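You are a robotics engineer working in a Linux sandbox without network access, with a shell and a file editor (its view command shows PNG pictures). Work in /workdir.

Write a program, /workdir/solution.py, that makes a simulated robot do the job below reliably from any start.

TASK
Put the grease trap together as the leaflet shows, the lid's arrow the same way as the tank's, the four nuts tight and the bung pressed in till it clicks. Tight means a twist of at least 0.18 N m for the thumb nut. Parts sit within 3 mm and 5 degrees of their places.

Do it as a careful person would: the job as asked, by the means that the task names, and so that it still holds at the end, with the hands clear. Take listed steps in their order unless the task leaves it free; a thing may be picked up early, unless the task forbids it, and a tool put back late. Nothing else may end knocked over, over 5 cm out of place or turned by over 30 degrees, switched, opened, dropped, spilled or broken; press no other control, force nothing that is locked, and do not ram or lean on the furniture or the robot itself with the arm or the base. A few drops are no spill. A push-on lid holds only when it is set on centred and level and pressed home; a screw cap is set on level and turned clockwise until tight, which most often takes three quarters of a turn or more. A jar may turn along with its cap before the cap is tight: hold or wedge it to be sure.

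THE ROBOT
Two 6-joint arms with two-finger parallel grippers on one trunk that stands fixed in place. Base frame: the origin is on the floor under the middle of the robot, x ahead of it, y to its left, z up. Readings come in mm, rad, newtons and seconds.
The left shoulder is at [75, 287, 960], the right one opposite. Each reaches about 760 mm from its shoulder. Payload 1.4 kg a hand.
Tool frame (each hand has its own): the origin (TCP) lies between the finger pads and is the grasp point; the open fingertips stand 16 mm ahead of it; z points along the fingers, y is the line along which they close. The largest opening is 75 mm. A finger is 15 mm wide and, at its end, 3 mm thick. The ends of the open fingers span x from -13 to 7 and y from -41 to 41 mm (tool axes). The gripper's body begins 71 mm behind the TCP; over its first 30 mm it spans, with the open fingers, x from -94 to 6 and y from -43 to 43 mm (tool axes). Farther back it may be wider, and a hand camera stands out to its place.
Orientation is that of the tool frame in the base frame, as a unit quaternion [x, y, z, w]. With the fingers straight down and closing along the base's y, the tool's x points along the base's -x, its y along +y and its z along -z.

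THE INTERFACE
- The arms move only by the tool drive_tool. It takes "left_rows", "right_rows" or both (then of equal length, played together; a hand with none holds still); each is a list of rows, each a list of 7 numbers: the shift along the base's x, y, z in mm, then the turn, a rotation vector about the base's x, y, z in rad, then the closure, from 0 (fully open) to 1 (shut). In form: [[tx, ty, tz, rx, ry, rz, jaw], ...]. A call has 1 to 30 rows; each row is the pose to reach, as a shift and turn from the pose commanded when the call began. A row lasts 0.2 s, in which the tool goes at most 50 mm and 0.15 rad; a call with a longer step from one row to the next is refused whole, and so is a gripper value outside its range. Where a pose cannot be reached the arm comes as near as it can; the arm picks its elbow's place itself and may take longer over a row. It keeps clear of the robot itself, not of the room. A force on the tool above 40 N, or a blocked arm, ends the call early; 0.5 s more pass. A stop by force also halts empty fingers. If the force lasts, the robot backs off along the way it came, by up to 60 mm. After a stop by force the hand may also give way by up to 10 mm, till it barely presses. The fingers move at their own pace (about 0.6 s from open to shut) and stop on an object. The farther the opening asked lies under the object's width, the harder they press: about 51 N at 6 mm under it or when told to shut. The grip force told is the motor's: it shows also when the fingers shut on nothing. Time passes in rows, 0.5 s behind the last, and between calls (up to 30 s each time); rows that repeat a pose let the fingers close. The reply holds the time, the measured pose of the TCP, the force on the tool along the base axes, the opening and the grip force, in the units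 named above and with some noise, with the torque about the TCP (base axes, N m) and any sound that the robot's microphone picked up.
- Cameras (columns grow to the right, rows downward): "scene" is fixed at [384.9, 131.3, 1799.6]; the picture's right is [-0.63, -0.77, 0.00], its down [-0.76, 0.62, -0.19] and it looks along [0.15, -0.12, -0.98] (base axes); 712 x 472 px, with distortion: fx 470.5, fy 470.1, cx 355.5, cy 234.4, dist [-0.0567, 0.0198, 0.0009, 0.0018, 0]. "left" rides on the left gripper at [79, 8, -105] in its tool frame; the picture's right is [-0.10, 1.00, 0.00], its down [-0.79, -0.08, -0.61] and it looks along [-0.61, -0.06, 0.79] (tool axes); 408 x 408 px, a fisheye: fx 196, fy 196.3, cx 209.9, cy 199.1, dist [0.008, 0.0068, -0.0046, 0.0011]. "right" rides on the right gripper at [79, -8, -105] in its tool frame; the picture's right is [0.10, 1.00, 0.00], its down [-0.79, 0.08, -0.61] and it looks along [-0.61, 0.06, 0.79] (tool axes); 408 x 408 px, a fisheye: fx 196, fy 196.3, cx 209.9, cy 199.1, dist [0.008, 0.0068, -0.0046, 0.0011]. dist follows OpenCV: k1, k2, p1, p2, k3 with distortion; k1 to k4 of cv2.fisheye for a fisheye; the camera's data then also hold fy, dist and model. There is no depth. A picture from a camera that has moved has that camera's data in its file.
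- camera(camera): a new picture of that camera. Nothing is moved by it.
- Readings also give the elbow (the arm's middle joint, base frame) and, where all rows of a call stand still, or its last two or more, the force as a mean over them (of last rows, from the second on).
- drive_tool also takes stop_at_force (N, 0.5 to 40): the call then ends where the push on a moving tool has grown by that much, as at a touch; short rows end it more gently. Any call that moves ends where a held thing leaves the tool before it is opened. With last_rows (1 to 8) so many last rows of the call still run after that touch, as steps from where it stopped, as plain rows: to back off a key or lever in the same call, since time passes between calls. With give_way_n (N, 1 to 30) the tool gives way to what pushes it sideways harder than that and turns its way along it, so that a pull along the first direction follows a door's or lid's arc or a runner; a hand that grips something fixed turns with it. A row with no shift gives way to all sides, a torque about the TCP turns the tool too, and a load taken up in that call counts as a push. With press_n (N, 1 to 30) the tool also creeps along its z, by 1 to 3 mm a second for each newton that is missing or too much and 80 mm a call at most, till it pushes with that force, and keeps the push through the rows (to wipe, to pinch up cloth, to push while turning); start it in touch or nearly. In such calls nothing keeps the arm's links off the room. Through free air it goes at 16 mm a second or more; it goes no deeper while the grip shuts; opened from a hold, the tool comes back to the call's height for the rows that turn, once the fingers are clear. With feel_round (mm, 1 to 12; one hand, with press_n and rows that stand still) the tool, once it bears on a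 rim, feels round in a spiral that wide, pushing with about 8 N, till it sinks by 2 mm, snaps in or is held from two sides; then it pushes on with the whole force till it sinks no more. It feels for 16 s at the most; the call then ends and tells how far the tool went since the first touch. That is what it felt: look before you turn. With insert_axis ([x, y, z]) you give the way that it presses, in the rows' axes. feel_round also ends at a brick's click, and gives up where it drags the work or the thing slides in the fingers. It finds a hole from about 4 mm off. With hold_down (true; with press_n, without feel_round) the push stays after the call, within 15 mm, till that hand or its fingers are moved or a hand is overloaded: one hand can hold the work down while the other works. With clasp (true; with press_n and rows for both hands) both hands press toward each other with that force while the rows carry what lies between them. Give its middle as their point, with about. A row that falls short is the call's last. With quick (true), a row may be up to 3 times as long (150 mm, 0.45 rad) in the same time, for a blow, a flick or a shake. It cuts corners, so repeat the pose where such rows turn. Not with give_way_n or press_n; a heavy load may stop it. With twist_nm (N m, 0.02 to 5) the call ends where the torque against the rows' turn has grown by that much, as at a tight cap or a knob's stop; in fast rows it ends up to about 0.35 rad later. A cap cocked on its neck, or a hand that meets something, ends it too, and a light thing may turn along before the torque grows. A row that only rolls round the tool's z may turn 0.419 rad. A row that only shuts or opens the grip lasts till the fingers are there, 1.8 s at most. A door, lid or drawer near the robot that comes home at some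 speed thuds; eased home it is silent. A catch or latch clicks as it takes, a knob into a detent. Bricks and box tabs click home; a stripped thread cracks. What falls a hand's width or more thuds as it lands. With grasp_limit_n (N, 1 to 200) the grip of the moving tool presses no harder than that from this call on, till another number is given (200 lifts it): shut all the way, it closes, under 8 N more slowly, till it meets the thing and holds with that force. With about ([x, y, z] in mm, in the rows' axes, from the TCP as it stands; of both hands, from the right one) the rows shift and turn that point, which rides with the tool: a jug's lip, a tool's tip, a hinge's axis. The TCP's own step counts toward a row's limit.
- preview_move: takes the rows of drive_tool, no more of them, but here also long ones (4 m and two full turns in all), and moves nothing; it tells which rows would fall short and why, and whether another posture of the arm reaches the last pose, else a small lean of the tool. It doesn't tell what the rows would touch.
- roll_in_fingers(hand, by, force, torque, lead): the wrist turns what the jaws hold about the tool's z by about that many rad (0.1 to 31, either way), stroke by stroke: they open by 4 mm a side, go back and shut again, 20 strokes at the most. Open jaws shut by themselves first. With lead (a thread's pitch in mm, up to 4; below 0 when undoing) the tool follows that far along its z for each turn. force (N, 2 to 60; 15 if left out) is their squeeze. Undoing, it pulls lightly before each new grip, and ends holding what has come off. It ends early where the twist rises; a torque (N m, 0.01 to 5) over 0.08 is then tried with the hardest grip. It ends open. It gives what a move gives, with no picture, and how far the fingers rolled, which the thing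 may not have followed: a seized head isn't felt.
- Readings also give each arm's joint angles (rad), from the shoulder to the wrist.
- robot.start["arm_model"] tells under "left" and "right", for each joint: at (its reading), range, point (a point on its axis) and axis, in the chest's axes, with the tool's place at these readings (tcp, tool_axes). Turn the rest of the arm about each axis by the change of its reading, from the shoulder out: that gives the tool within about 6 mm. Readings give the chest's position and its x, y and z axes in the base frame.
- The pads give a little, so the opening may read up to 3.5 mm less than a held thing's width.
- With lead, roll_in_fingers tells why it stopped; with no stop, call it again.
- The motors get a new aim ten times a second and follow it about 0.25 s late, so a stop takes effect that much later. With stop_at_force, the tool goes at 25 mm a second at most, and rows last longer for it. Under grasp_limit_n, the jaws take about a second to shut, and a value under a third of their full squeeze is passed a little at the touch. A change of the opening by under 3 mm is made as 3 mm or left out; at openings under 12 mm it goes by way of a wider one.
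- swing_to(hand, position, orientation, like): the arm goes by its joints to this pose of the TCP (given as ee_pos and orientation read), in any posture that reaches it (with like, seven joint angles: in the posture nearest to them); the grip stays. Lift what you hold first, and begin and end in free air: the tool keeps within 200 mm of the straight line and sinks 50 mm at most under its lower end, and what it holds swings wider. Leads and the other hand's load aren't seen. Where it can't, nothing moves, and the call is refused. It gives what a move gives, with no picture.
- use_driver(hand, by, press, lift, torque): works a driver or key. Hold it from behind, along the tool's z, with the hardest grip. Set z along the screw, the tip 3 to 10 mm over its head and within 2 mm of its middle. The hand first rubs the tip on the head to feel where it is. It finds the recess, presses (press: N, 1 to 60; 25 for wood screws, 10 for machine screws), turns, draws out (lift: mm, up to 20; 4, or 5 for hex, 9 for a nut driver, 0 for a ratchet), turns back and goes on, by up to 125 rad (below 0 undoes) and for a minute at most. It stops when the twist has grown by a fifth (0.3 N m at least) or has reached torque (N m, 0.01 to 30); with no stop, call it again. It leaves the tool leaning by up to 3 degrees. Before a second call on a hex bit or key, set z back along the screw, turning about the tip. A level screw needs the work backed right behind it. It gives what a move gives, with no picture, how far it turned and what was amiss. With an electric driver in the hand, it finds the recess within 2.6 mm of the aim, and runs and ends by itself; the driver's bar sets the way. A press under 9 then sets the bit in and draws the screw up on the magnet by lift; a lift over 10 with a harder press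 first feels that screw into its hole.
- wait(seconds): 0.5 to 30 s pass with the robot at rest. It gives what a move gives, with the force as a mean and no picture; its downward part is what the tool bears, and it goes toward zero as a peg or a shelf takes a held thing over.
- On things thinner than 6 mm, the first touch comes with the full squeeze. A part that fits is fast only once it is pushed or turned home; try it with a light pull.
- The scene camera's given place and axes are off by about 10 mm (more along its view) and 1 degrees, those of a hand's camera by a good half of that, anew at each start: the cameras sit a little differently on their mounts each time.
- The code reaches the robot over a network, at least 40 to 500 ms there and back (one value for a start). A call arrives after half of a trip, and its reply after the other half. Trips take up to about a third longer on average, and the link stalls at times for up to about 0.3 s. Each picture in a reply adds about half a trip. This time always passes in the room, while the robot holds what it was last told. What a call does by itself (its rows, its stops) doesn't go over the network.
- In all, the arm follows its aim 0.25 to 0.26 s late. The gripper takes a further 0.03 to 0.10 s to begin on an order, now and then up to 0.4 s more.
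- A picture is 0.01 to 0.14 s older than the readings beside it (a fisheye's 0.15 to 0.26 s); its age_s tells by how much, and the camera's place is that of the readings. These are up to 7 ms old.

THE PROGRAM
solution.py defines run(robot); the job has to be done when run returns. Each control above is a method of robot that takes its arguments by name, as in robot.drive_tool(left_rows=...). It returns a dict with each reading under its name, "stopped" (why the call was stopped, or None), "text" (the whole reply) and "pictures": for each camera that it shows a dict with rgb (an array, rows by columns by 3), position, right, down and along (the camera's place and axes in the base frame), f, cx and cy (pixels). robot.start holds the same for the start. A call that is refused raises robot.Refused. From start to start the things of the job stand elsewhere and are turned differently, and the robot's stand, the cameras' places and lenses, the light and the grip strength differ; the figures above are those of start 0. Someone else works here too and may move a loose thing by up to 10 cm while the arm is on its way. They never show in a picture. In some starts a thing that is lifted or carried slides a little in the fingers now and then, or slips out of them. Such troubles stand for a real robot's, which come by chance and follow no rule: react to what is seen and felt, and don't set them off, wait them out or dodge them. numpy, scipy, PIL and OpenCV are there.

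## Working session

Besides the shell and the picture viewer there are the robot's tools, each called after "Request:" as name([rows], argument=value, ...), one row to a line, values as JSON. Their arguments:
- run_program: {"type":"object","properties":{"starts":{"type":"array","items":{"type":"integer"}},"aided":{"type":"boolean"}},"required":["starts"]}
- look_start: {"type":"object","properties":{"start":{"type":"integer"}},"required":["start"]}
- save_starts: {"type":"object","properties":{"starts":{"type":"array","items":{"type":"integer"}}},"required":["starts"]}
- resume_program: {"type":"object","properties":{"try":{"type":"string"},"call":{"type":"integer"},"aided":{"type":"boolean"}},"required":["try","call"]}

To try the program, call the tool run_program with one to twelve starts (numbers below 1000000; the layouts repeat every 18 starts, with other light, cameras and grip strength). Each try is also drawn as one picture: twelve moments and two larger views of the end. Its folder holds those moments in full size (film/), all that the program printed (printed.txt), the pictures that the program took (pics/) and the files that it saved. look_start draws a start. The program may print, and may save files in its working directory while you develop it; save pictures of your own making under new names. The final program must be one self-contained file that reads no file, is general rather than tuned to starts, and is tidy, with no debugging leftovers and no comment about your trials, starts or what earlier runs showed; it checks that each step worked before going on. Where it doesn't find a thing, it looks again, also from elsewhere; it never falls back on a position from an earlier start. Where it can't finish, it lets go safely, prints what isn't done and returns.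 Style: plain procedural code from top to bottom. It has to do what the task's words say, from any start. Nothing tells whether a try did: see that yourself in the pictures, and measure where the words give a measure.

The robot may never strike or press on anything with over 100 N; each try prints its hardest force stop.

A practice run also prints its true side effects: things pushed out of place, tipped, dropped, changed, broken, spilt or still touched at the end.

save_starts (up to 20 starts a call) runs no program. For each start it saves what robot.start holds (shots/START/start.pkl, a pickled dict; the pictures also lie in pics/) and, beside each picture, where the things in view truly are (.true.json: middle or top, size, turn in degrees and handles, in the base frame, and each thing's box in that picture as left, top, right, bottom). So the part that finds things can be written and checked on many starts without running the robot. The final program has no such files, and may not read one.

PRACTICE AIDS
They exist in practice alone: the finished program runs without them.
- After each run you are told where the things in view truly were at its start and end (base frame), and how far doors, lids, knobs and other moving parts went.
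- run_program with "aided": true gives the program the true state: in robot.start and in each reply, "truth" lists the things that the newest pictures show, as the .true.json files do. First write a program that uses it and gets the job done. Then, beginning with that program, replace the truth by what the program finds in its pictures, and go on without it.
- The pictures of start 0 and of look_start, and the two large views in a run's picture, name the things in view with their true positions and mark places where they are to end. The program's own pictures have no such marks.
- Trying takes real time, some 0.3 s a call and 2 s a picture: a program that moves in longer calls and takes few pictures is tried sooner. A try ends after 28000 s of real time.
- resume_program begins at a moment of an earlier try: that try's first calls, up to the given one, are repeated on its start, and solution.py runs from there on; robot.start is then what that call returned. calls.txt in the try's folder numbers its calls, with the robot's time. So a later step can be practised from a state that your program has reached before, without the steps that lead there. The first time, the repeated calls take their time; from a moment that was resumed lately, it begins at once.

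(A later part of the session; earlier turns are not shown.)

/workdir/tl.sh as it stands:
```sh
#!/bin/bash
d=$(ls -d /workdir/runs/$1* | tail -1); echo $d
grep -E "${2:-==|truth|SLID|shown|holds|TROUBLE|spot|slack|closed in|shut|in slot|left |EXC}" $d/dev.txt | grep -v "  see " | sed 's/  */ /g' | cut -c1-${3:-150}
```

```bash
cd /workdir && ./tl.sh 085_start219 "truth nut|TROUBLE" 170 | head -60
```

```text
/workdir/runs/085_start219
[25] truth nut 4 [105.8 -93.4 0. ] yaw -3.00 tilt 0 | belief [106.2 -93.8 0.5] yaw 51.2 tilt 0.2
[28] truth nut 4 [ 87. -124.5 0. ] yaw 2.00 tilt 0 | belief [ 87. -124.6 0. ] yaw 50.9 tilt 0.2
[28] TROUBLE near left nut the nut 4 stood too near the tank
[45] truth nut 4 [ 87. -124.5 0. ] yaw 2.00 tilt 0 | belief [ 86.9 -124.9 -0.1] yaw 50.6 tilt 0.3
[48] truth nut 4 [ 79.3 -159.5 0. ] yaw -12.00 tilt 0 | belief [ 79.3 -159.7 0.1] yaw 50.8 tilt 0.2
[48] TROUBLE near left nut the nut 4 stood too near the tank
[58] truth nut 4 [ 79.3 -159.5 0. ] yaw -12.00 tilt 0 | belief [ 78.8 -159.1 -0.2] yaw 51.1 tilt 0.3
[67] truth nut 4 [ 89.5 -154.8 52. ] yaw -13.00 tilt 1 | belief [ 89.4 -155.7 50.1] yaw -55.2 tilt 1.6
[70] truth nut 4 [-102.1 -76.9 159. ] yaw 42.00 tilt 1 | belief [-102.7 -75.8 158.3] yaw -0.3 tilt 1.3
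[72] truth nut 4 [-102.3 -75.5 144. ] yaw 41.00 tilt 1 | belief [-102.7 -74.5 143.8] yaw -0.4 tilt 1.1
[77] truth nut 4 [-103.1 -74.8 141. ] yaw 41.00 tilt 1 | belief [-103.7 -74. 140.2] yaw -0.8 tilt 1.8
[82] truth nut 4 [-103.7 -75.6 137. ] yaw 41.00 tilt 2 | belief [-104.3 -74.2 136.5] yaw -0.8 tilt 3.1
[87] truth nut 4 [-104.5 -75. 138. ] yaw 41.00 tilt 3 | belief [-104.8 -74. 137.5] yaw -0.6 tilt 3.8
[93] truth nut 4 [-103.7 -75.6 137. ] yaw 41.00 tilt 1 | belief [-103.9 -74.6 135.5] yaw -0.7 tilt 1.3
[95] truth nut 4 [-100.2 -74.5 136. ] yaw 41.00 tilt 0 | belief [-100.7 -72.7 135.1] yaw -0.6 tilt 1.0
[95] TROUBLE near left nut the nut does not find its stud
[99] truth nut 4 [-101.6 -74.7 161. ] yaw 41.00 tilt 1 | belief [-101.9 -73.2 160.9] yaw -0.8 tilt 1.1
[101] truth nut 4 [-101.6 -74.7 144. ] yaw 41.00 tilt 1 | belief [-102.3 -74.1 143. ] yaw -0.9 tilt 1.3
[106] truth nut 4 [-103.7 -75.6 140. ] yaw 41.00 tilt 1 | belief [-103.8 -74.6 139.3] yaw -0.6 tilt 2.2
[111] truth nut 4 [-104.5 -75. 139. ] yaw 41.00 tilt 2 | belief [-104.5 -73.9 138.4] yaw -0.9 tilt 3.1
[116] truth nut 4 [-104.5 -75. 142. ] yaw 41.00 tilt 3 | belief [-104.9 -74.2 141.6] yaw -0.9 tilt 3.8
[122] truth nut 4 [-99. -73. 138.] yaw 41.00 tilt 1 | belief [-99.3 -71.1 136.7] yaw -0.5 tilt 1.1
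[122] TROUBLE near left nut the nut does not find its stud
[137] truth nut 4 [ 60.3 -147.9 0. ] yaw -38.00 tilt 0 | belief [ 60.1 -147.1 -0.7] yaw -75.4 tilt 0.3
[152] truth nut 4 [ 71.6 -146.8 51. ] yaw -40.00 tilt 2 | belief [ 72.1 -147.2 50.3] yaw -76.7 tilt 2.0
[155] truth nut 4 [-102.1 -76.9 161. ] yaw 37.00 tilt 1 | belief [-103. -75.5 160.4] yaw -0.4 tilt 1.2
[157] truth nut 4 [-102.3 -75.5 142. ] yaw 36.00 tilt 1 | belief [-102.5 -74.5 140.8] yaw -0.4 tilt 1.2
[162] truth nut 4 [-102.3 -75.5 140. ] yaw 36.00 tilt 2 | belief [-103. -74.9 140. ] yaw -0.8 tilt 2.0
[167] truth nut 4 [-104.5 -75. 138. ] yaw 36.00 tilt 3 | belief [-104.9 -73.9 137.4] yaw -0.8 tilt 3.0
[172] truth nut 4 [-104.5 -75. 139. ] yaw 36.00 tilt 4 | belief [-105.1 -73.8 138.4] yaw -0.9 tilt 3.7
[178] truth nut 4 [-101.9 -71.9 138. ] yaw 36.00 tilt 1 | belief [-101.6 -70.9 136.8] yaw -0.5 tilt 1.0
[178] TROUBLE near left nut the nut does not find its stud
[182] truth nut 4 [-98.8 -74.4 163. ] yaw 36.00 tilt 1 | belief [-99.2 -73.7 163. ] yaw -1.0 tilt 1.3
[184] truth nut 4 [-101.6 -74.7 145. ] yaw 36.00 tilt 1 | belief [-102.2 -74.2 143.8] yaw -0.9 tilt 1.3
[189] truth nut 4 [-103.7 -75.6 141. ] yaw 36.00 tilt 2 | belief [-103.6 -74.6 139.9] yaw -0.7 tilt 2.0
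[194] truth nut 4 [-104.5 -75. 141. ] yaw 36.00 tilt 3 | belief [-104.9 -73.9 140.6] yaw -0.4 tilt 2.8
[199] truth nut 4 [-104.5 -75. 139. ] yaw 36.00 tilt 4 | belief [-104.6 -74.1 138.4] yaw -1.0 tilt 3.7
[205] truth nut 4 [-101.3 -71.1 137. ] yaw 36.00 tilt 1 | belief [-101.2 -70.7 136.6] yaw -0.7 tilt 0.8
[205] TROUBLE near left nut the nut does not find its stud
[218] truth nut 4 [ 58.2 -147.5 0. ] yaw -39.00 tilt 0 | belief [ 57.2 -146.7 -0.5] yaw -75.9 tilt 0.3
[233] truth nut 4 [ 69.7 -149.1 52. ] yaw -41.00 tilt 1 | belief [ 70.4 -149.6 51.4] yaw -77.7 tilt 2.1
[236] truth nut 4 [-101.5 -76.1 162. ] yaw 36.00 tilt 1 | belief [-102.4 -75.1 161.8] yaw -0.3 tilt 1.1
[238] truth nut 4 [-102.3 -75.5 144. ] yaw 36.00 tilt 1 | belief [-102.7 -74. 143.8] yaw -0.7 tilt 1.2
[243] truth nut 4 [-104.3 -76.4 139. ] yaw 36.00 tilt 2 | belief [-104.5 -75. 138.7] yaw -0.5 tilt 2.3
[248] truth nut 4 [-103.8 -74.2 141. ] yaw 36.00 tilt 2 | belief [-104.5 -73.8 140.6] yaw -0.5 tilt 2.3
[253] truth nut 4 [-105.2 -74.3 139. ] yaw 35.00 tilt 3 | belief [-105.7 -73.6 138.5] yaw -0.8 tilt 3.2
[259] truth nut 4 [-101.6 -74.7 135. ] yaw 36.00 tilt 1 | belief [-101.9 -74. 134.6] yaw -0.5 tilt 1.1
[259] TROUBLE near left nut the nut does not find its stud
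```

```bash
cd /workdir && ls && cat dev/n219.py | tail -80
```

```text
ba0.py
build.py
chk.py
dev
e1.py
e2.py
ed1.py
ed2.py
ed3.py
ed4.py
ed5.py
exp
final_v1.py
fing.pkl
fing.py
geo.pkl
geo.py
geoF.pkl
grid.py
kin.py
lay.pkl
lf.sh
lg.sh
lib.py
lq.sh
o0.txt
o1.txt
pics
runs
s1.py
s10.py
s11.py
s12.py
s13.py
s14.py
s15.py
s16.py
s17.py
s18.py
s19.py
s2.py
s20.py
s21.py
s22.py
s23.py
s24.py
s25.py
s26.py
s27.py
s28.py
s29.py
s3.py
s30.py
s31.py
s32.py
s33.py
s34.py
s35.py
s36.py
s37.py
s38.py
s39.py
s4.py
s40.py
s41.py
s42.py
s43.py
s44.py
s45.py
s46.py
s47.py
s48.py
s49.py
s5.py
s50.out
s50.pkl
s50.py
s51.py
s52.py
s53.py
s54.pkl
s54.py
s55.py
s56.pkl
s56.py
s57.py
s58.py
s59.py
s6.py
s60.py
s61.py
s62.py
s63.py
s64.py
s65.py
s66.py
s67.py
s68.py
s69.py
s7.py
s70.pkl
s70.py
s71.py
s72.py
s73.py
s74.py
s75.py
s7b.py
s8.py
s9.py
shots
show.py
show2.py
solution.py
src
src_ctx10
src_ctx11
src_ctx12
src_ctx13
src_ctx14
src_ctx15
src_ctx3
src_ctx4
src_ctx5
src_ctx6
src_ctx7
src_ctx8
src_ctx9
start0
strainer_set.pkl
strainer_set_a.pkl
sub.py
sumr.py
tl.py
tl.sh
v
vis0.py
z1.py
DEV['troubles']=7
def run(robot):
    w=robot.wait(seconds=.5);pics={};T=[]
    for c in ('left','right','scene'):
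        o=robot.camera(camera=c);pics[c]=o['pictures'][c];T+=o['truth']
    robot.start={**w,'pictures':pics}
    _begin0(robot)
    put('board',None,pose((480,370,752),rot_z(-51*DEG))@inverse(BOARD_PLACE['tank']),(3,3,3,.002,.002,.01))
    for name,place in BOARD_PLACE.items(): put(name,'board',where('board')@place)
    S.table=740
    for name in GOAL:
        if name!='bung': put(name,'tank',where('tank')@GOAL[name],np.zeros(6))
    for k in (0,1,2): put(NUTS[k],'tank',where('tank')@pose((*STUDS[k],119.3)))
    t=[t for t in T if 'nut' in t['name'] and t['centre'][2]<800];log('nut',t[0]['centre'] if t else None)
    put('nut 4','board',on_ground(np.array(t[0]['centre'] if t else (466,232,761.)),0))
    log('in tank frame',apply(inverse(where('tank')),where('nut 4')[:3,3]))
    S.closed=True;S.working='left'
    move('left',raised(where('left'),40))
    for step in [("near left nut", fit_nut, 3), ("bung", fit_bung, "bung"),("clearing the hands", finish, 'left')]: attempt(*step)
```

```bash
cd /workdir && grep -n "STUD" src/*.py | head -30; awk '/^def set_nut/,/^def fit_bung/' src/i_steps.py
```

```text
src/d_things.py:5:FLANGE_TOP, STUD_TOP, RIB_TOP, TANK_FLOOR, SPIGOT_TOP, LID_THICKNESS = 114, 132, 106, 18, 38, 6
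src/d_things.py:7:STUDS = [(-108, 74), (108, 74), (108, -74), (-108, -74)]
src/d_things.py:36:        *[prism(circle(2.8, x, y, 16), FLANGE_TOP, STUD_TOP) for x, y in STUDS]),
src/d_things.py:50:                  *[rim(circle(3.5, x, y, 12), 0, LID_THICKNESS) for x, y in STUDS]),
src/i_steps.py:12:    point, pivot = np.array([*STUDS[k], STUD_TOP - 4.5]), np.array([-.65 * STUDS[k][0], 0, 0])
src/i_steps.py:19:            grip = pose((*STUDS[k], 0)) @ grip_above(STUD_TOP - 9.5, tilt * DEG, bearing)
src/i_steps.py:52:        stud = apply(where("tank"), (*STUDS[k], 0))
src/i_steps.py:58:        swing_tank(3 - k, -np.sign(STUDS[k][0]) * ((far - 585) / 230 + DEG))
src/i_steps.py:200:    return STUD_TOP - apply(inverse(where("tank")) @ where("lid"), np.c_[STUDS, np.zeros(4)])[:, 2]
src/i_steps.py:206:        return pose(np.add(spot, STUD_TOP * UP), rot_y(pitch * DEG) @ rot_x(roll * DEG)) @ pose(np.negative(spot))
src/i_steps.py:208:    stages = [((*STUDS[0], 0), -1.5, -3, 2, 0), ((*STUDS[1], 0), -1.5, -4, 2, .005), ((0, -74, 0), 0, -2.5, 3, .005)]
src/i_steps.py:234:    carry(hand, name, pose((0, -65, STUD_TOP + 16)))
src/i_steps.py:236:    move(hand, leaned_into_reach(hand, tool_for(name, pose((0, 0, STUD_TOP + 14)))), 10)
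src/i_steps.py:335:    stud = pose((*STUDS[k], 0))
src/i_steps.py:347:    stud = pose((*STUDS[k], STUD_TOP))
def set_nut(k):
    """Takes the handiest free nut and works it onto stud k."""
    stud = pose((*STUDS[k], STUD_TOP))
    free = [nut for nut in NUTS if S.parent[nut] in HANDS] or sorted({*NUTS} - {*map(nut_on, range(4))})
    name = max(free, key=lambda nut: len(free) == 1 or choose_grip(nut, nut_styles(nut), raised(stud, -7), 25)[0])
    hand = take(name, nut_styles(name), raised(stud, -7), 25)
    carry(hand, name, raised(stud, 22))
    line_up(hand, name, raised(stud, 4), .6, .02)
    for n in range(5):
        depth = min(off(name, stud)[1], 0) - 1.5
        jiggle(hand, name, raised(stud, depth), (0, 0, 0), 1.5, 2 + .4 * n, rows=20)
        watch(hand)
        level, above, _ = off(name, stud)
        log("on stud", float(level), float(above), *rd(hand))  #dev
        if above < -4 or level > 5:
            break
    if not -11 < above < -4 or level > 5:
        raise Trouble("the nut does not find its stud")
    leave_thing(hand, name, 22)
    put(name, "tank", where("tank") @ raised(stud, above), (.6, .6, 1.2, .7 * DEG, .7 * DEG, .7 * DEG))
    check_seat(hand, name, raised(stud, -7), level=4)
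    checkpoint("nut placed %d" % k)  #dev


def fit_nut(k):
    if k < 2:
        draw_near(k)
    if not nut_on(k):
        set_nut(k)
    screw_down(S.working, nut_on(k))


def spare_wrist(hand, push, spot):
    """A push at a spot, slanted as far as it takes to keep the torque on the soft wrist under 1.5 N m."""
    lever = arm_jacobian(hand, S.q[hand], spot)[:3, 3] / 1000
    level, excess = lever * (1, 1, 0), lever @ push - np.clip(lever @ push, -1.5, 1.5)
    return push - excess * level / (level @ level)


def press_home(hand, name, place):
    """Presses the bung down harder and harder while it sinks; tells whether it has clicked."""
    heights = []
    for force in (1, 5, 9, *range(12, 29, 2)):
        spot = where(name)[:3, 3]
        drive(hand, pressing(hand, [tool_for(name, raised(place, 1))] * 2, spare_wrist(hand, -force * UP, spot), spot))
        if "snap" in S.reply.get("heard", ""):
            return True
        watch(hand, load=False)
        heights.append(off(name, place)[1])
        log("press", force, np.array(off(name, place)), *rd(hand))  #dev
        if force > 13 and heights[0] - heights[-1] < 1:
            break
    return False


def fit_bung(name):
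```

```bash
cd /workdir && ./tl.sh 085_start219 "." 220 | sed -n 1,140p
```

```text
/workdir/runs/085_start219
[4] nut [474.0, 229.0, 761.0]
[4] in tank frame [105.8 -93.4 0. ]
[5] plan nut 4 -19.82 left lean 0.0 [0. 0. 8.8] 0.00 take reach/room 56 -4.10 short 0 leave reach/room [83, 64] 7.80
[9] plan nut 4 -21.12 left lean 0.0 [0. 0. 8.8] 0.00 take reach/room 54 -4.00 short 0 leave reach/room [79, 61] 7.80
[9] rake [106.5 -93.7 0. ] (14.0, 'right', (1, 60, 40, 40, 17, 29, np.float64(4.8))) (np.float64(13.8), 'right', (1, 60, 40, 35, 17, 18, np.float64(3.4)))
[12] crept 1.65
[16] crept 1.61
[25] truth nut 4 [105.8 -93.4 0. ] yaw -3.00 tilt 0 | belief [106.2 -93.8 0.5] yaw 51.2 tilt 0.2
[28] truth nut 4 [ 87. -124.5 0. ] yaw 2.00 tilt 0 | belief [ 87. -124.6 0. ] yaw 50.9 tilt 0.2
[28] TROUBLE near left nut the nut 4 stood too near the tank
[28] == trouble near left nut t=1036 real=574
[30] plan nut 4 -9.53 left lean 0.0 [ 0. 0. 11.1] 40.00 take reach/room 169 -0.90 short 0 leave reach/room [98, 107] 8.10
[30] rake [ 87. -124.6 0. ] (22.0, 'left', (-1, 90, 10, 25, 22, 159, np.float64(3.5))) (22.0, 'left', (-1, 90, 25, 25, 22, 103, np.float64(3.8)))
[45] truth nut 4 [ 87. -124.5 0. ] yaw 2.00 tilt 0 | belief [ 86.9 -124.9 -0.1] yaw 50.6 tilt 0.3
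[48] guess nut 4 [405.7 208.5 752. ] 0.00 54 0.88 20.06
[48] truth nut 4 [ 79.3 -159.5 0. ] yaw -12.00 tilt 0 | belief [ 79.3 -159.7 0.1] yaw 50.8 tilt 0.2
[48] TROUBLE near left nut the nut 4 stood too near the tank
[48] == trouble near left nut t=1072 real=593
[50] plan nut 4 13.18 left lean 0.0 [0. 0. 8.8] 0.00 take reach/room 118 3.10 short 0 leave reach/room [79, 61] 7.80
[58] truth nut 4 [ 79.3 -159.5 0. ] yaw -12.00 tilt 0 | belief [ 78.8 -159.1 -0.2] yaw 51.1 tilt 0.3
[60] closing in [-2. 0. -7.3 -0.5 0. 0.1] F [0.8 0.5 1.4] T [2. 6. 2.] open 41.90 grip 0.00 lag [-12.3 21.6 28.1 -32.3 -18. -9.4]
[63] closing in [-0. -0.3 -0.6 -0.4 0.5 0.2] F [ 1.7 -0.3 -0.6] T [ 1. 6. -5.] open 41.90 grip 0.10 lag [-15. 18.3 17.3 -23.8 -22.4 -6.4]
[63] closed in [-0. -0.3 -0.6 -0.4 0.5 0.2]
[63] == round nut 4 t=1089 real=602
[64] shut F [0.3 0.5 1.2] T [-1. 0. -1.] open 26.80 grip 57.90 lag [-13.5 17.3 18.3 -25.5 -21. -4.7]
[65] lifted 0.00 32.62 [-5.6 -0.2 -6.7 -0.6 -0.1 0.5] F [-1. 0.6 -1.9] T [-3. -1. 4.] open 26.80 grip 57.70 lag [ -5.8 -15.3 20. -19.1 -12.5 -2.3]
[67] load nut 4 (54 0.88 18.4 [-0. -0. -0.2 -0.4 0.2 -0. ]) (54 0.88 18.2 [ 0. 0.1 -0.4 -0.4 0.2 -0. ])
[67] load nut 4 (54 0.88 18.4 [-0. -0. -0.2 -0.4 0.2 -0. ]) (51 0.88 17.8 [-0. -0. -0.7 -1.7 0.5 -0. ])
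[67] truth nut 4 [ 89.5 -154.8 52. ] yaw -13.00 tilt 1 | belief [ 89.4 -155.7 50.1] yaw -55.2 tilt 1.6
[67] == took nut 4 t=1094 real=605
[70] load nut 4 (53 0.90 19.4 [-0. -0.3 0.3 -0.3 0.1 0. ]) (53 0.90 19.4 [-0. -0.4 0.4 -0.3 0.1 0. ])
[70] load nut 4 (53 0.90 19.4 [-0. -0.3 0.3 -0.3 0.1 0. ]) (53 0.90 20.6 [-0.2 -1. 1. -1.1 0.3 -0. ])
[70] truth nut 4 [-102.1 -76.9 159. ] yaw 42.00 tilt 1 | belief [-102.7 -75.8 158.3] yaw -0.3 tilt 1.3
[72] load nut 4 (52 0.90 19.0 [ 0. -0.3 0.2 -0.3 0.1 0. ]) (52 0.90 19.1 [-0. -0.3 0.4 -0.3 0.1 0. ])
[72] load nut 4 (52 0.90 19.0 [ 0. -0.3 0.2 -0.3 0.1 0. ]) (52 0.90 20.2 [-0.2 -0.9 0.9 -1.2 0.3 -0. ])
[72] truth nut 4 [-102.3 -75.5 144. ] yaw 41.00 tilt 1 | belief [-102.7 -74.5 143.8] yaw -0.4 tilt 1.1
[77] load nut 4 (53 0.90 19.5 [-0. -0.3 0.3 -0.3 0.1 0. ]) (53 0.90 19.5 [-0. -0.4 0.4 -0.3 0.1 0. ])
[77] load nut 4 (53 0.90 19.5 [-0. -0.3 0.3 -0.3 0.1 0. ]) (52 0.91 20.4 [-0.2 -0.9 0.9 -1.2 0.3 -0. ])
[77] truth nut 4 [-103.1 -74.8 141. ] yaw 41.00 tilt 1 | belief [-103.7 -74. 140.2] yaw -0.8 tilt 1.8
[82] load nut 4 (52 0.90 19.4 [-0.1 -0.3 0.3 -0.3 0.1 0. ]) (53 0.90 19.6 [-0.1 -0.4 0.4 -0.3 0.1 -0. ])
[82] load nut 4 (52 0.90 19.4 [-0.1 -0.3 0.3 -0.3 0.1 0. ]) (52 0.91 20.4 [-0.3 -1. 1.1 -1.2 0.3 -0. ])
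[82] truth nut 4 [-103.7 -75.6 137. ] yaw 41.00 tilt 2 | belief [-104.3 -74.2 136.5] yaw -0.8 tilt 3.1
[87] load nut 4 (53 0.90 19.9 [-0.1 -0.3 0.3 -0.3 0.1 -0. ]) (52 0.90 19.7 [-0.1 -0.4 0.4 -0.3 0.1 0. ])
[87] load nut 4 (53 0.90 19.9 [-0.1 -0.3 0.3 -0.3 0.1 -0. ]) (53 0.91 20.8 [-0.3 -1. 1. -1.2 0.3 -0. ])
[87] truth nut 4 [-104.5 -75. 138. ] yaw 41.00 tilt 3 | belief [-104.8 -74. 137.5] yaw -0.6 tilt 3.8
[93] load nut 4 (52 0.90 19.1 [-0.1 -0.3 0.3 -0.3 0.1 0. ]) (52 0.90 19.3 [-0.1 -0.4 0.4 -0.3 0.1 0. ])
[93] load nut 4 (52 0.90 19.1 [-0.1 -0.3 0.3 -0.3 0.1 0. ]) (52 0.90 20.3 [-0.2 -1. 1. -1.2 0.3 -0. ])
[93] truth nut 4 [-103.7 -75.6 137. ] yaw 41.00 tilt 1 | belief [-103.9 -74.6 135.5] yaw -0.7 tilt 1.3
[93] on stud 3.94 3.53 F [ 1.9 1.2 -0.1] T [ 1. -2. -3.] open 26.80 grip 58.00 lag [-19. -16.3 52.1 -37.6 -27.6 -6.9]
[95] load nut 4 (51 0.90 18.8 [-0. -0.3 0.3 -0.3 0.1 0. ]) (53 0.90 19.2 [-0. -0.4 0.4 -0.3 0.1 0. ])
[95] load nut 4 (51 0.90 18.8 [-0. -0.3 0.3 -0.3 0.1 0. ]) (53 0.90 20.6 [-0.2 -1. 1.1 -1.2 0.3 -0. ])
[95] truth nut 4 [-100.2 -74.5 136. ] yaw 41.00 tilt 0 | belief [-100.7 -72.7 135.1] yaw -0.6 tilt 1.0
[95] on stud 7.22 3.07 F [ 3.2 0. -0.1] T [2. 2. 0.] open 26.80 grip 58.00 lag [-25.7 -17.5 47.3 -29.4 -15.3 -21. ]
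[95] TROUBLE near left nut the nut does not find its stud
[95] == trouble near left nut t=1125 real=625
[96] holds 1.17 [ 0. 0.1 10. ] 8.81 8.98
[99] load nut 4 (53 0.90 19.6 [-0. -0.3 0.3 -0.3 0.1 0. ]) (53 0.90 19.6 [-0.1 -0.3 0.4 -0.3 0.1 0. ])
[99] load nut 4 (53 0.90 19.6 [-0. -0.3 0.3 -0.3 0.1 0. ]) (52 0.90 20.3 [-0.2 -0.8 0.8 -1. 0.3 0. ])
[99] truth nut 4 [-101.6 -74.7 161. ] yaw 41.00 tilt 1 | belief [-101.9 -73.2 160.9] yaw -0.8 tilt 1.1
[101] load nut 4 (52 0.90 19.1 [-0. -0.3 0.3 -0.3 0.1 0. ]) (53 0.90 19.3 [-0. -0.4 0.4 -0.3 0.1 0. ])
[101] load nut 4 (52 0.90 19.1 [-0. -0.3 0.3 -0.3 0.1 0. ]) (53 0.90 20.6 [-0.2 -0.9 1. -1.2 0.3 -0. ])
[101] truth nut 4 [-101.6 -74.7 144. ] yaw 41.00 tilt 1 | belief [-102.3 -74.1 143. ] yaw -0.9 tilt 1.3
[106] load nut 4 (52 0.90 19.3 [-0. -0.3 0.2 -0.3 0.1 0. ]) (52 0.90 19.3 [-0. -0.3 0.3 -0.3 0.1 0. ])
[106] load nut 4 (52 0.90 19.3 [-0. -0.3 0.2 -0.3 0.1 0. ]) (54 0.90 21.0 [-0.2 -0.9 0.9 -1.2 0.4 0. ])
[106] truth nut 4 [-103.7 -75.6 140. ] yaw 41.00 tilt 1 | belief [-103.8 -74.6 139.3] yaw -0.6 tilt 2.2
[111] load nut 4 (53 0.90 19.7 [-0. -0.3 0.3 -0.3 0.1 0. ]) (53 0.90 19.7 [-0. -0.4 0.4 -0.3 0.1 0. ])
[111] load nut 4 (53 0.90 19.7 [-0. -0.3 0.3 -0.3 0.1 0. ]) (53 0.90 20.6 [-0.2 -0.9 1. -1.1 0.3 -0. ])
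[111] truth nut 4 [-104.5 -75. 139. ] yaw 41.00 tilt 2 | belief [-104.5 -73.9 138.4] yaw -0.9 tilt 3.1
[116] load nut 4 (53 0.90 19.7 [-0. -0.3 0.2 -0.3 0. 0. ]) (52 0.90 19.5 [-0.1 -0.3 0.3 -0.3 0. 0. ])
[116] load nut 4 (53 0.90 19.7 [-0. -0.3 0.2 -0.3 0. 0. ]) (52 0.90 20.1 [-0.2 -0.9 0.9 -1.2 0.3 -0. ])
[116] truth nut 4 [-104.5 -75. 142. ] yaw 41.00 tilt 3 | belief [-104.9 -74.2 141.6] yaw -0.9 tilt 3.8
[122] load nut 4 (52 0.90 19.2 [-0. -0.2 0.2 -0.3 0.1 0. ]) (53 0.90 19.5 [-0. -0.3 0.4 -0.3 0. 0. ])
[122] load nut 4 (52 0.90 19.2 [-0. -0.2 0.2 -0.3 0.1 0. ]) (52 0.90 19.9 [-0.2 -0.8 0.8 -1.2 0.3 -0. ])
[122] truth nut 4 [-99. -73. 138.] yaw 41.00 tilt 1 | belief [-99.3 -71.1 136.7] yaw -0.5 tilt 1.1
[122] on stud 9.13 4.70 F [-0.8 -1.4 -0.3] T [-2. -6. 5.] open 26.80 grip 57.90 lag [-26. 0.2 30.8 -32.3 -15.2 -21.6]
[122] TROUBLE near left nut the nut does not find its stud
[122] == trouble near left nut t=1149 real=642
[129] plan nut 4 11.48 left lean 0.0 [0. 0. 8.8] 0.00 take reach/room 134 2.80 short 0 leave reach/room [77, 59] 7.80
[137] truth nut 4 [ 60.3 -147.9 0. ] yaw -38.00 tilt 0 | belief [ 60.1 -147.1 -0.7] yaw -75.4 tilt 0.3
[139] closing in [-4.1 -0. -7.3 -0.6 -0.1 0.3] F [0.2 0.2 1.7] T [ 2. 5. -2.] open 42.40 grip 0.00 lag [-14.4 23.9 24. -23.9 -14.7 -10.9]
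[144] closing in [-1.2 -1.9 -1.1 0.2 0.5 0.8] F [-2.2 0.8 0.5] T [ 1. -1. 3.] open 42.40 grip 0.00 lag [-18. 18.1 9.4 -10. -15.1 -7. ]
[148] closing in [-0.3 -0.7 -1.4 -0.1 0.6 0.3] F [ 0. -0.1 0.1] T [2. 3. 3.] open 42.40 grip 0.00 lag [-15.5 9.8 5.2 -10.5 -14.3 -10.9]
[148] closed in [-0.3 -0.7 -1.4 -0.1 0.6 0.3]
[148] == round nut 4 t=1179 real=659
[149] shut F [-0.4 -0.5 -0.1] T [-5. 1. 0.] open 26.50 grip 58.00 lag [-15.9 9.4 6.1 -11. -14.2 -11.2]
[150] lifted 0.00 32.80 [-6.4 0.3 -6.9 -0.8 -0.4 0.5] F [-0.6 1.5 -1.4] T [-3. -5. 2.] open 26.50 grip 58.70 lag [-7.5 -4.5 5.6 -4.8 -9.7 -6.4]
[152] load nut 4 (51 0.78 14.8 [-0.1 0. -0.1 -0.1 0.1 0. ]) (51 0.78 14.8 [-0. 0.1 -0.2 -0.1 0.1 0. ])
[152] load nut 4 (51 0.78 14.8 [-0.1 0. -0.1 -0.1 0.1 0. ]) (51 0.78 15.2 [ 0. 0. -0.5 -0.8 0.3 -0. ])
[152] truth nut 4 [ 71.6 -146.8 51. ] yaw -40.00 tilt 2 | belief [ 72.1 -147.2 50.3] yaw -76.7 tilt 2.0
[152] == took nut 4 t=1184 real=662
[155] load nut 4 (52 0.90 18.6 [-0. -0.2 0.1 -0.3 0.1 0. ]) (52 0.90 18.6 [-0. -0.2 0.1 -0.3 0.1 0. ])
[155] load nut 4 (52 0.90 18.6 [-0. -0.2 0.1 -0.3 0.1 0. ]) (51 0.90 19.6 [-0.2 -0.7 0.7 -1.1 0.3 0. ])
[155] truth nut 4 [-102.1 -76.9 161. ] yaw 37.00 tilt 1 | belief [-103. -75.5 160.4] yaw -0.4 tilt 1.2
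[157] load nut 4 (51 0.90 19.0 [-0. -0.2 0.1 -0.2 0.1 0. ]) (52 0.90 19.2 [-0. -0.2 0.1 -0.3 0.1 -0. ])
[157] load nut 4 (51 0.90 19.0 [-0. -0.2 0.1 -0.2 0.1 0. ]) (51 0.90 19.5 [-0.2 -0.7 0.6 -1. 0.3 -0. ])
[157] truth nut 4 [-102.3 -75.5 142. ] yaw 36.00 tilt 1 | belief [-102.5 -74.5 140.8] yaw -0.4 tilt 1.2
[162] load nut 4 (51 0.90 18.8 [-0. -0.2 0.1 -0.2 0.1 0. ]) (52 0.90 19.1 [-0.1 -0.2 0.2 -0.3 0.1 0. ])
[162] load nut 4 (51 0.90 18.8 [-0. -0.2 0.1 -0.2 0.1 0. ]) (51 0.90 19.5 [-0.2 -0.7 0.6 -1.1 0.3 0. ])
[162] truth nut 4 [-102.3 -75.5 140. ] yaw 36.00 tilt 2 | belief [-103. -74.9 140. ] yaw -0.8 tilt 2.0
[167] load nut 4 (50 0.90 18.7 [-0. -0.2 0.2 -0.2 0.1 0. ]) (51 0.90 19.1 [-0. -0.3 0.2 -0.2 0.1 -0. ])
[167] load nut 4 (50 0.90 18.7 [-0. -0.2 0.2 -0.2 0.1 0. ]) (51 0.90 19.9 [-0.2 -0.8 0.8 -1.1 0.3 0. ])
[167] truth nut 4 [-104.5 -75. 138. ] yaw 36.00 tilt 3 | belief [-104.9 -73.9 137.4] yaw -0.8 tilt 3.0
[172] load nut 4 (51 0.90 19.1 [-0. -0.2 0.1 -0.2 0.1 0. ]) (52 0.90 19.5 [-0. -0.2 0.2 -0.3 0.1 0. ])
[172] load nut 4 (51 0.90 19.1 [-0. -0.2 0.1 -0.2 0.1 0. ]) (51 0.90 19.8 [-0.2 -0.7 0.6 -1.1 0.3 0. ])
[172] truth nut 4 [-104.5 -75. 139. ] yaw 36.00 tilt 4 | belief [-105.1 -73.8 138.4] yaw -0.9 tilt 3.7
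[178] load nut 4 (52 0.90 19.0 [ 0. -0.2 0.1 -0.3 0.1 0. ]) (52 0.90 19.1 [ 0. -0.2 0.1 -0.3 0.1 0. ])
[178] load nut 4 (52 0.90 19.0 [ 0. -0.2 0.1 -0.3 0.1 0. ]) (53 0.90 19.9 [-0.1 -0.8 0.6 -1.4 0.4 -0. ])
[178] truth nut 4 [-101.9 -71.9 138. ] yaw 36.00 tilt 1 | belief [-101.6 -70.9 136.8] yaw -0.5 tilt 1.0
[178] on stud 7.10 4.81 F [-2.9 -1.7 -0.7] T [-4. 2. 3.] open 26.50 grip 57.70 lag [-20.4 7.1 22.5 -37.2 -21. -13.6]
[178] TROUBLE near left nut the nut does not find its stud
[178] == trouble near left nut t=1211 real=681
[179] holds 1.49 [ 0. 0.1 10.2] 8.81 9.02
[182] load nut 4 (51 0.90 18.7 [-0. -0.2 0.1 -0.2 0.1 0. ]) (51 0.90 18.9 [-0. -0.2 0.1 -0.2 0.1 0. ])
[182] load nut 4 (51 0.90 18.7 [-0. -0.2 0.1 -0.2 0.1 0. ]) (52 0.90 19.4 [-0.2 -0.7 0.5 -1.3 0.4 0. ])
[182] truth nut 4 [-98.8 -74.4 163. ] yaw 36.00 tilt 1 | belief [-99.2 -73.7 163. ] yaw -1.0 tilt 1.3
[184] load nut 4 (51 0.90 18.8 [ 0. -0.2 0.1 -0.2 0.1 0. ]) (52 0.90 19.2 [ 0. -0.2 0.1 -0.2 0.1 0. ])
[184] load nut 4 (51 0.90 18.8 [ 0. -0.2 0.1 -0.2 0.1 0. ]) (51 0.90 19.5 [-0.2 -0.7 0.6 -1.2 0.4 -0. ])
[184] truth nut 4 [-101.6 -74.7 145. ] yaw 36.00 tilt 1 | belief [-102.2 -74.2 143.8] yaw -0.9 tilt 1.3
[189] load nut 4 (51 0.90 18.8 [-0. -0.2 0.1 -0.2 0.1 0. ]) (51 0.90 18.9 [-0.1 -0.3 0.2 -0.2 0.1 0. ])
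[189] load nut 4 (51 0.90 18.8 [-0. -0.2 0.1 -0.2 0.1 0. ]) (51 0.90 19.6 [-0.2 -0.8 0.7 -1.2 0.3 0. ])
[189] truth nut 4 [-103.7 -75.6 141. ] yaw 36.00 tilt 2 | belief [-103.6 -74.6 139.9] yaw -0.7 tilt 2.0
[194] load nut 4 (52 0.90 18.7 [-0. -0.2 0.1 -0.3 0.1 0. ]) (52 0.90 19.2 [-0. -0.2 0.2 -0.2 0.1 0. ])
[194] load nut 4 (52 0.90 18.7 [-0. -0.2 0.1 -0.3 0.1 0. ]) (51 0.90 19.7 [-0.2 -0.7 0.6 -1. 0.3 0. ])
[194] truth nut 4 [-104.5 -75. 141. ] yaw 36.00 tilt 3 | belief [-104.9 -73.9 140.6] yaw -0.4 tilt 2.8
[199] load nut 4 (51 0.90 19.5 [-0.1 -0.2 0.1 -0.2 0.1 0. ]) (51 0.90 19.3 [-0. -0.2 0.1 -0.2 0.1 0. ])
[199] load nut 4 (51 0.90 19.5 [-0.1 -0.2 0.1 -0.2 0.1 0. ]) (51 0.91 20.2 [-0.2 -0.8 0.7 -1.3 0.4 0. ])
[199] truth nut 4 [-104.5 -75. 139. ] yaw 36.00 tilt 4 | belief [-104.6 -74.1 138.4] yaw -1.0 tilt 3.7
[205] load nut 4 (51 0.90 19.0 [ 0. -0.2 0.1 -0.2 0.1 0. ]) (52 0.90 19.5 [ 0. -0.2 0.1 -0.2 0.1 0. ])
[205] load nut 4 (51 0.90 19.0 [ 0. -0.2 0.1 -0.2 0.1 0. ]) (52 0.90 19.8 [-0.1 -0.6 0.4 -1.1 0.3 -0. ])
[205] truth nut 4 [-101.3 -71.1 137. ] yaw 36.00 tilt 1 | belief [-101.2 -70.7 136.6] yaw -0.7 tilt 0.8
[205] on stud 7.54 4.65 F [-3.1 0.1 -0.9] T [ 2. 2. -3.] open 26.50 grip 58.00 lag [-17.1 3.9 26.3 -37.1 -23.3 -5.4]
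[205] TROUBLE near left nut the nut does not find its stud
[205] == trouble near left nut t=1235 real=699
[212] plan nut 4 11.47 left lean 0.0 [0. 0. 8.8] 0.00 take reach/room 136 2.80 short 0 leave reach/room [76, 58] 7.80
[218] truth nut 4 [ 58.2 -147.5 0. ] yaw -39.00 tilt 0 | belief [ 57.2 -146.7 -0.5] yaw -75.9 tilt 0.3
[220] closing in [-2.6 0.7 -7.7 -0.8 0.1 0.4] F [0.2 0.3 1.4] T [0. 6. 1.] open 42.40 grip 0.10 lag [-12.4 27.9 20.7 -24.6 -19.3 -9.1]
[225] closing in [-1. -0.8 -3.7 -0.4 0.1 0.7] F [-3.8 1.2 0.7] T [-3. -3. 3.] open 42.40 grip 0.00 lag [-15.3 29.9 3.9 -12. -13.7 -5.8]
[229] closing in [-1. -0.4 0.2 -0.4 0.3 0.3] F [-0.3 -0.3 0.1] T [ 0. 2. -2.] open 42.40 grip 0.10 lag [-16.3 17.8 3.4 -13.8 -17.5 -9.8]
[229] closed in [-1. -0.4 0.2 -0.4 0.3 0.3]
```

```bash
cd /workdir && sed -n 66,96p runs/085_start219/calls.txt | cut -c1-330; awk '/^def line_up/,/^def jiggle/' src/*.py; awk '/^def jiggle/,/^def [a-i]/' src/*.py | head -60
```

```text
66 103.7 s camera
67 105.3 s drive_tool
68 107.0 s drive_tool
69 108.9 s drive_tool
70 112.8 s drive_tool
71 112.8 s camera
72 118.3 s drive_tool
73 118.4 s camera
74 120.8 s drive_tool
75 120.9 s camera
76 121.7 s camera
77 127.9 s drive_tool
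78 130.9 s drive_tool
79 131.0 s camera
80 131.4 s camera
81 132.9 s drive_tool
82 132.9 s camera
83 133.9 s drive_tool
84 134.7 s drive_tool
85 134.7 s camera
86 136.2 s drive_tool
87 139.6 s drive_tool
88 142.0 s drive_tool
89 145.4 s drive_tool
90 147.4 s drive_tool
91 147.4 s camera
92 149.8 s drive_tool
93 149.8 s camera
94 151.8 s drive_tool
95 153.8 s drive_tool
96 156.2 s drive_tool
def line_up(hand, name, place, level, angle, load=True):
    """Lowers the carried thing to a place and corrects it by sight."""
    watch(hand, load=load)
    guide(hand, name, [place], 7)
    for _ in range(4):
        watch(hand, load=load)
        aim, point = tool_for(name, place), local_pose(name)[:3, 3]
        if (np.array(miss(hand, aim, point)) <= (1.2 * level, 3.5, 1.2 * angle)).all():
            break
        settle(hand, aim, level, 3, angle, point)


def guide(hand, name, places, step=5, spot=(0, 0, 0), push=(0, 0, 0)):
    """Leads the carried thing through places, with a push (N) at a spot of it; places and push in the tank's frame."""
    poses = way_through([where(hand)] + [tool_for(name, place) for place in places], step) or [where(hand)]
    spots = [apply(tool @ local_pose(name), spot) for tool in poses]
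    drive(hand, pressing(hand, poses, where("tank")[:3, :3] @ push, spots))


def pressing(hand, poses, forces, spots):
    """Joint commands that follow the poses and push at a spot with a force (N); both may vary from pose to pose."""
    forces, spots = (np.broadcast_to(v, (len(poses), 3)) for v in (forces, spots))
    return [q + arm_jacobian(hand, q, spot)[:3].T @ force / 1000 / STIFFNESS
            for q, force, spot in zip(commands_along(hand, poses), forces, spots)]


def jiggle(hand, name, place, spot, force, size, turn=0., rows=28, push=(0, 0, 0)):
def jiggle(hand, name, place, spot, force, size, turn=0., rows=28, push=(0, 0, 0)):
    """Presses a spot of the carried thing down and rubs it to and fro about its place, to find a hole or a slot."""
    tool, at = tool_for(name, place), apply(where("tank") @ place, spot)
    t = np.arange(1, rows + 1)
    fade = np.minimum(1, (rows - t) / 3)
    angle = heading(where("tank")[:3, 0]) + (RANDOM.uniform(0, 7) + .27 * t) * (name not in SLOT_X)
    shifts = np.c_[np.cos(angle), np.sin(angle), 0 * t] * (size * fade * np.sin(t * np.pi / 4))[:, None]
    yaws = turn * fade * np.sin(.6 * t)
    poses = [pose(at + shift, rot_z(yaw)) @ pose(-at) @ tool for shift, yaw in zip(shifts, yaws)]
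    ways = unit(np.diff(shifts, axis=0, prepend=0))
    drive(hand, pressing(hand, poses, force * (.3 * ways - UP) + where("tank")[:3, :3] @ push, at + shifts))


def let_go(hand, opening, rise):
    """Eases off whatever push there is, opens the fingers and draws the hand up."""
    tool = where(hand)
    drive(hand, [wanted_joints(hand, tool)] * 3, [S.jaw[hand], closure(opening), closure(opening)])
    move(hand, leaned_into_reach(hand, raised(tool, rise)), 7)


def leave_thing(hand, name, rise=35):
    """Lets go of the thing in or on the tank."""
    put(name, "tank", where(name), (.8, .8, 1.2, .7 * DEG, .7 * DEG, .7 * DEG))
    let_go(hand, S.jaws[name][2], rise)


def seated(hand, name, goal, level=2.5, height=4.5):
    """Looks whether a thing that was let go sits in its place."""
    found = watch(hand, name)[name]
    tell(name)  #dev
    log("left", found, np.array(off(name, goal)) * (1, 1, 57))  #dev
    return found is not False and (np.array(off(name, goal)) < (level, height, 4 * DEG)).all()


def check_seat(hand, name, goal, **tolerance):
```

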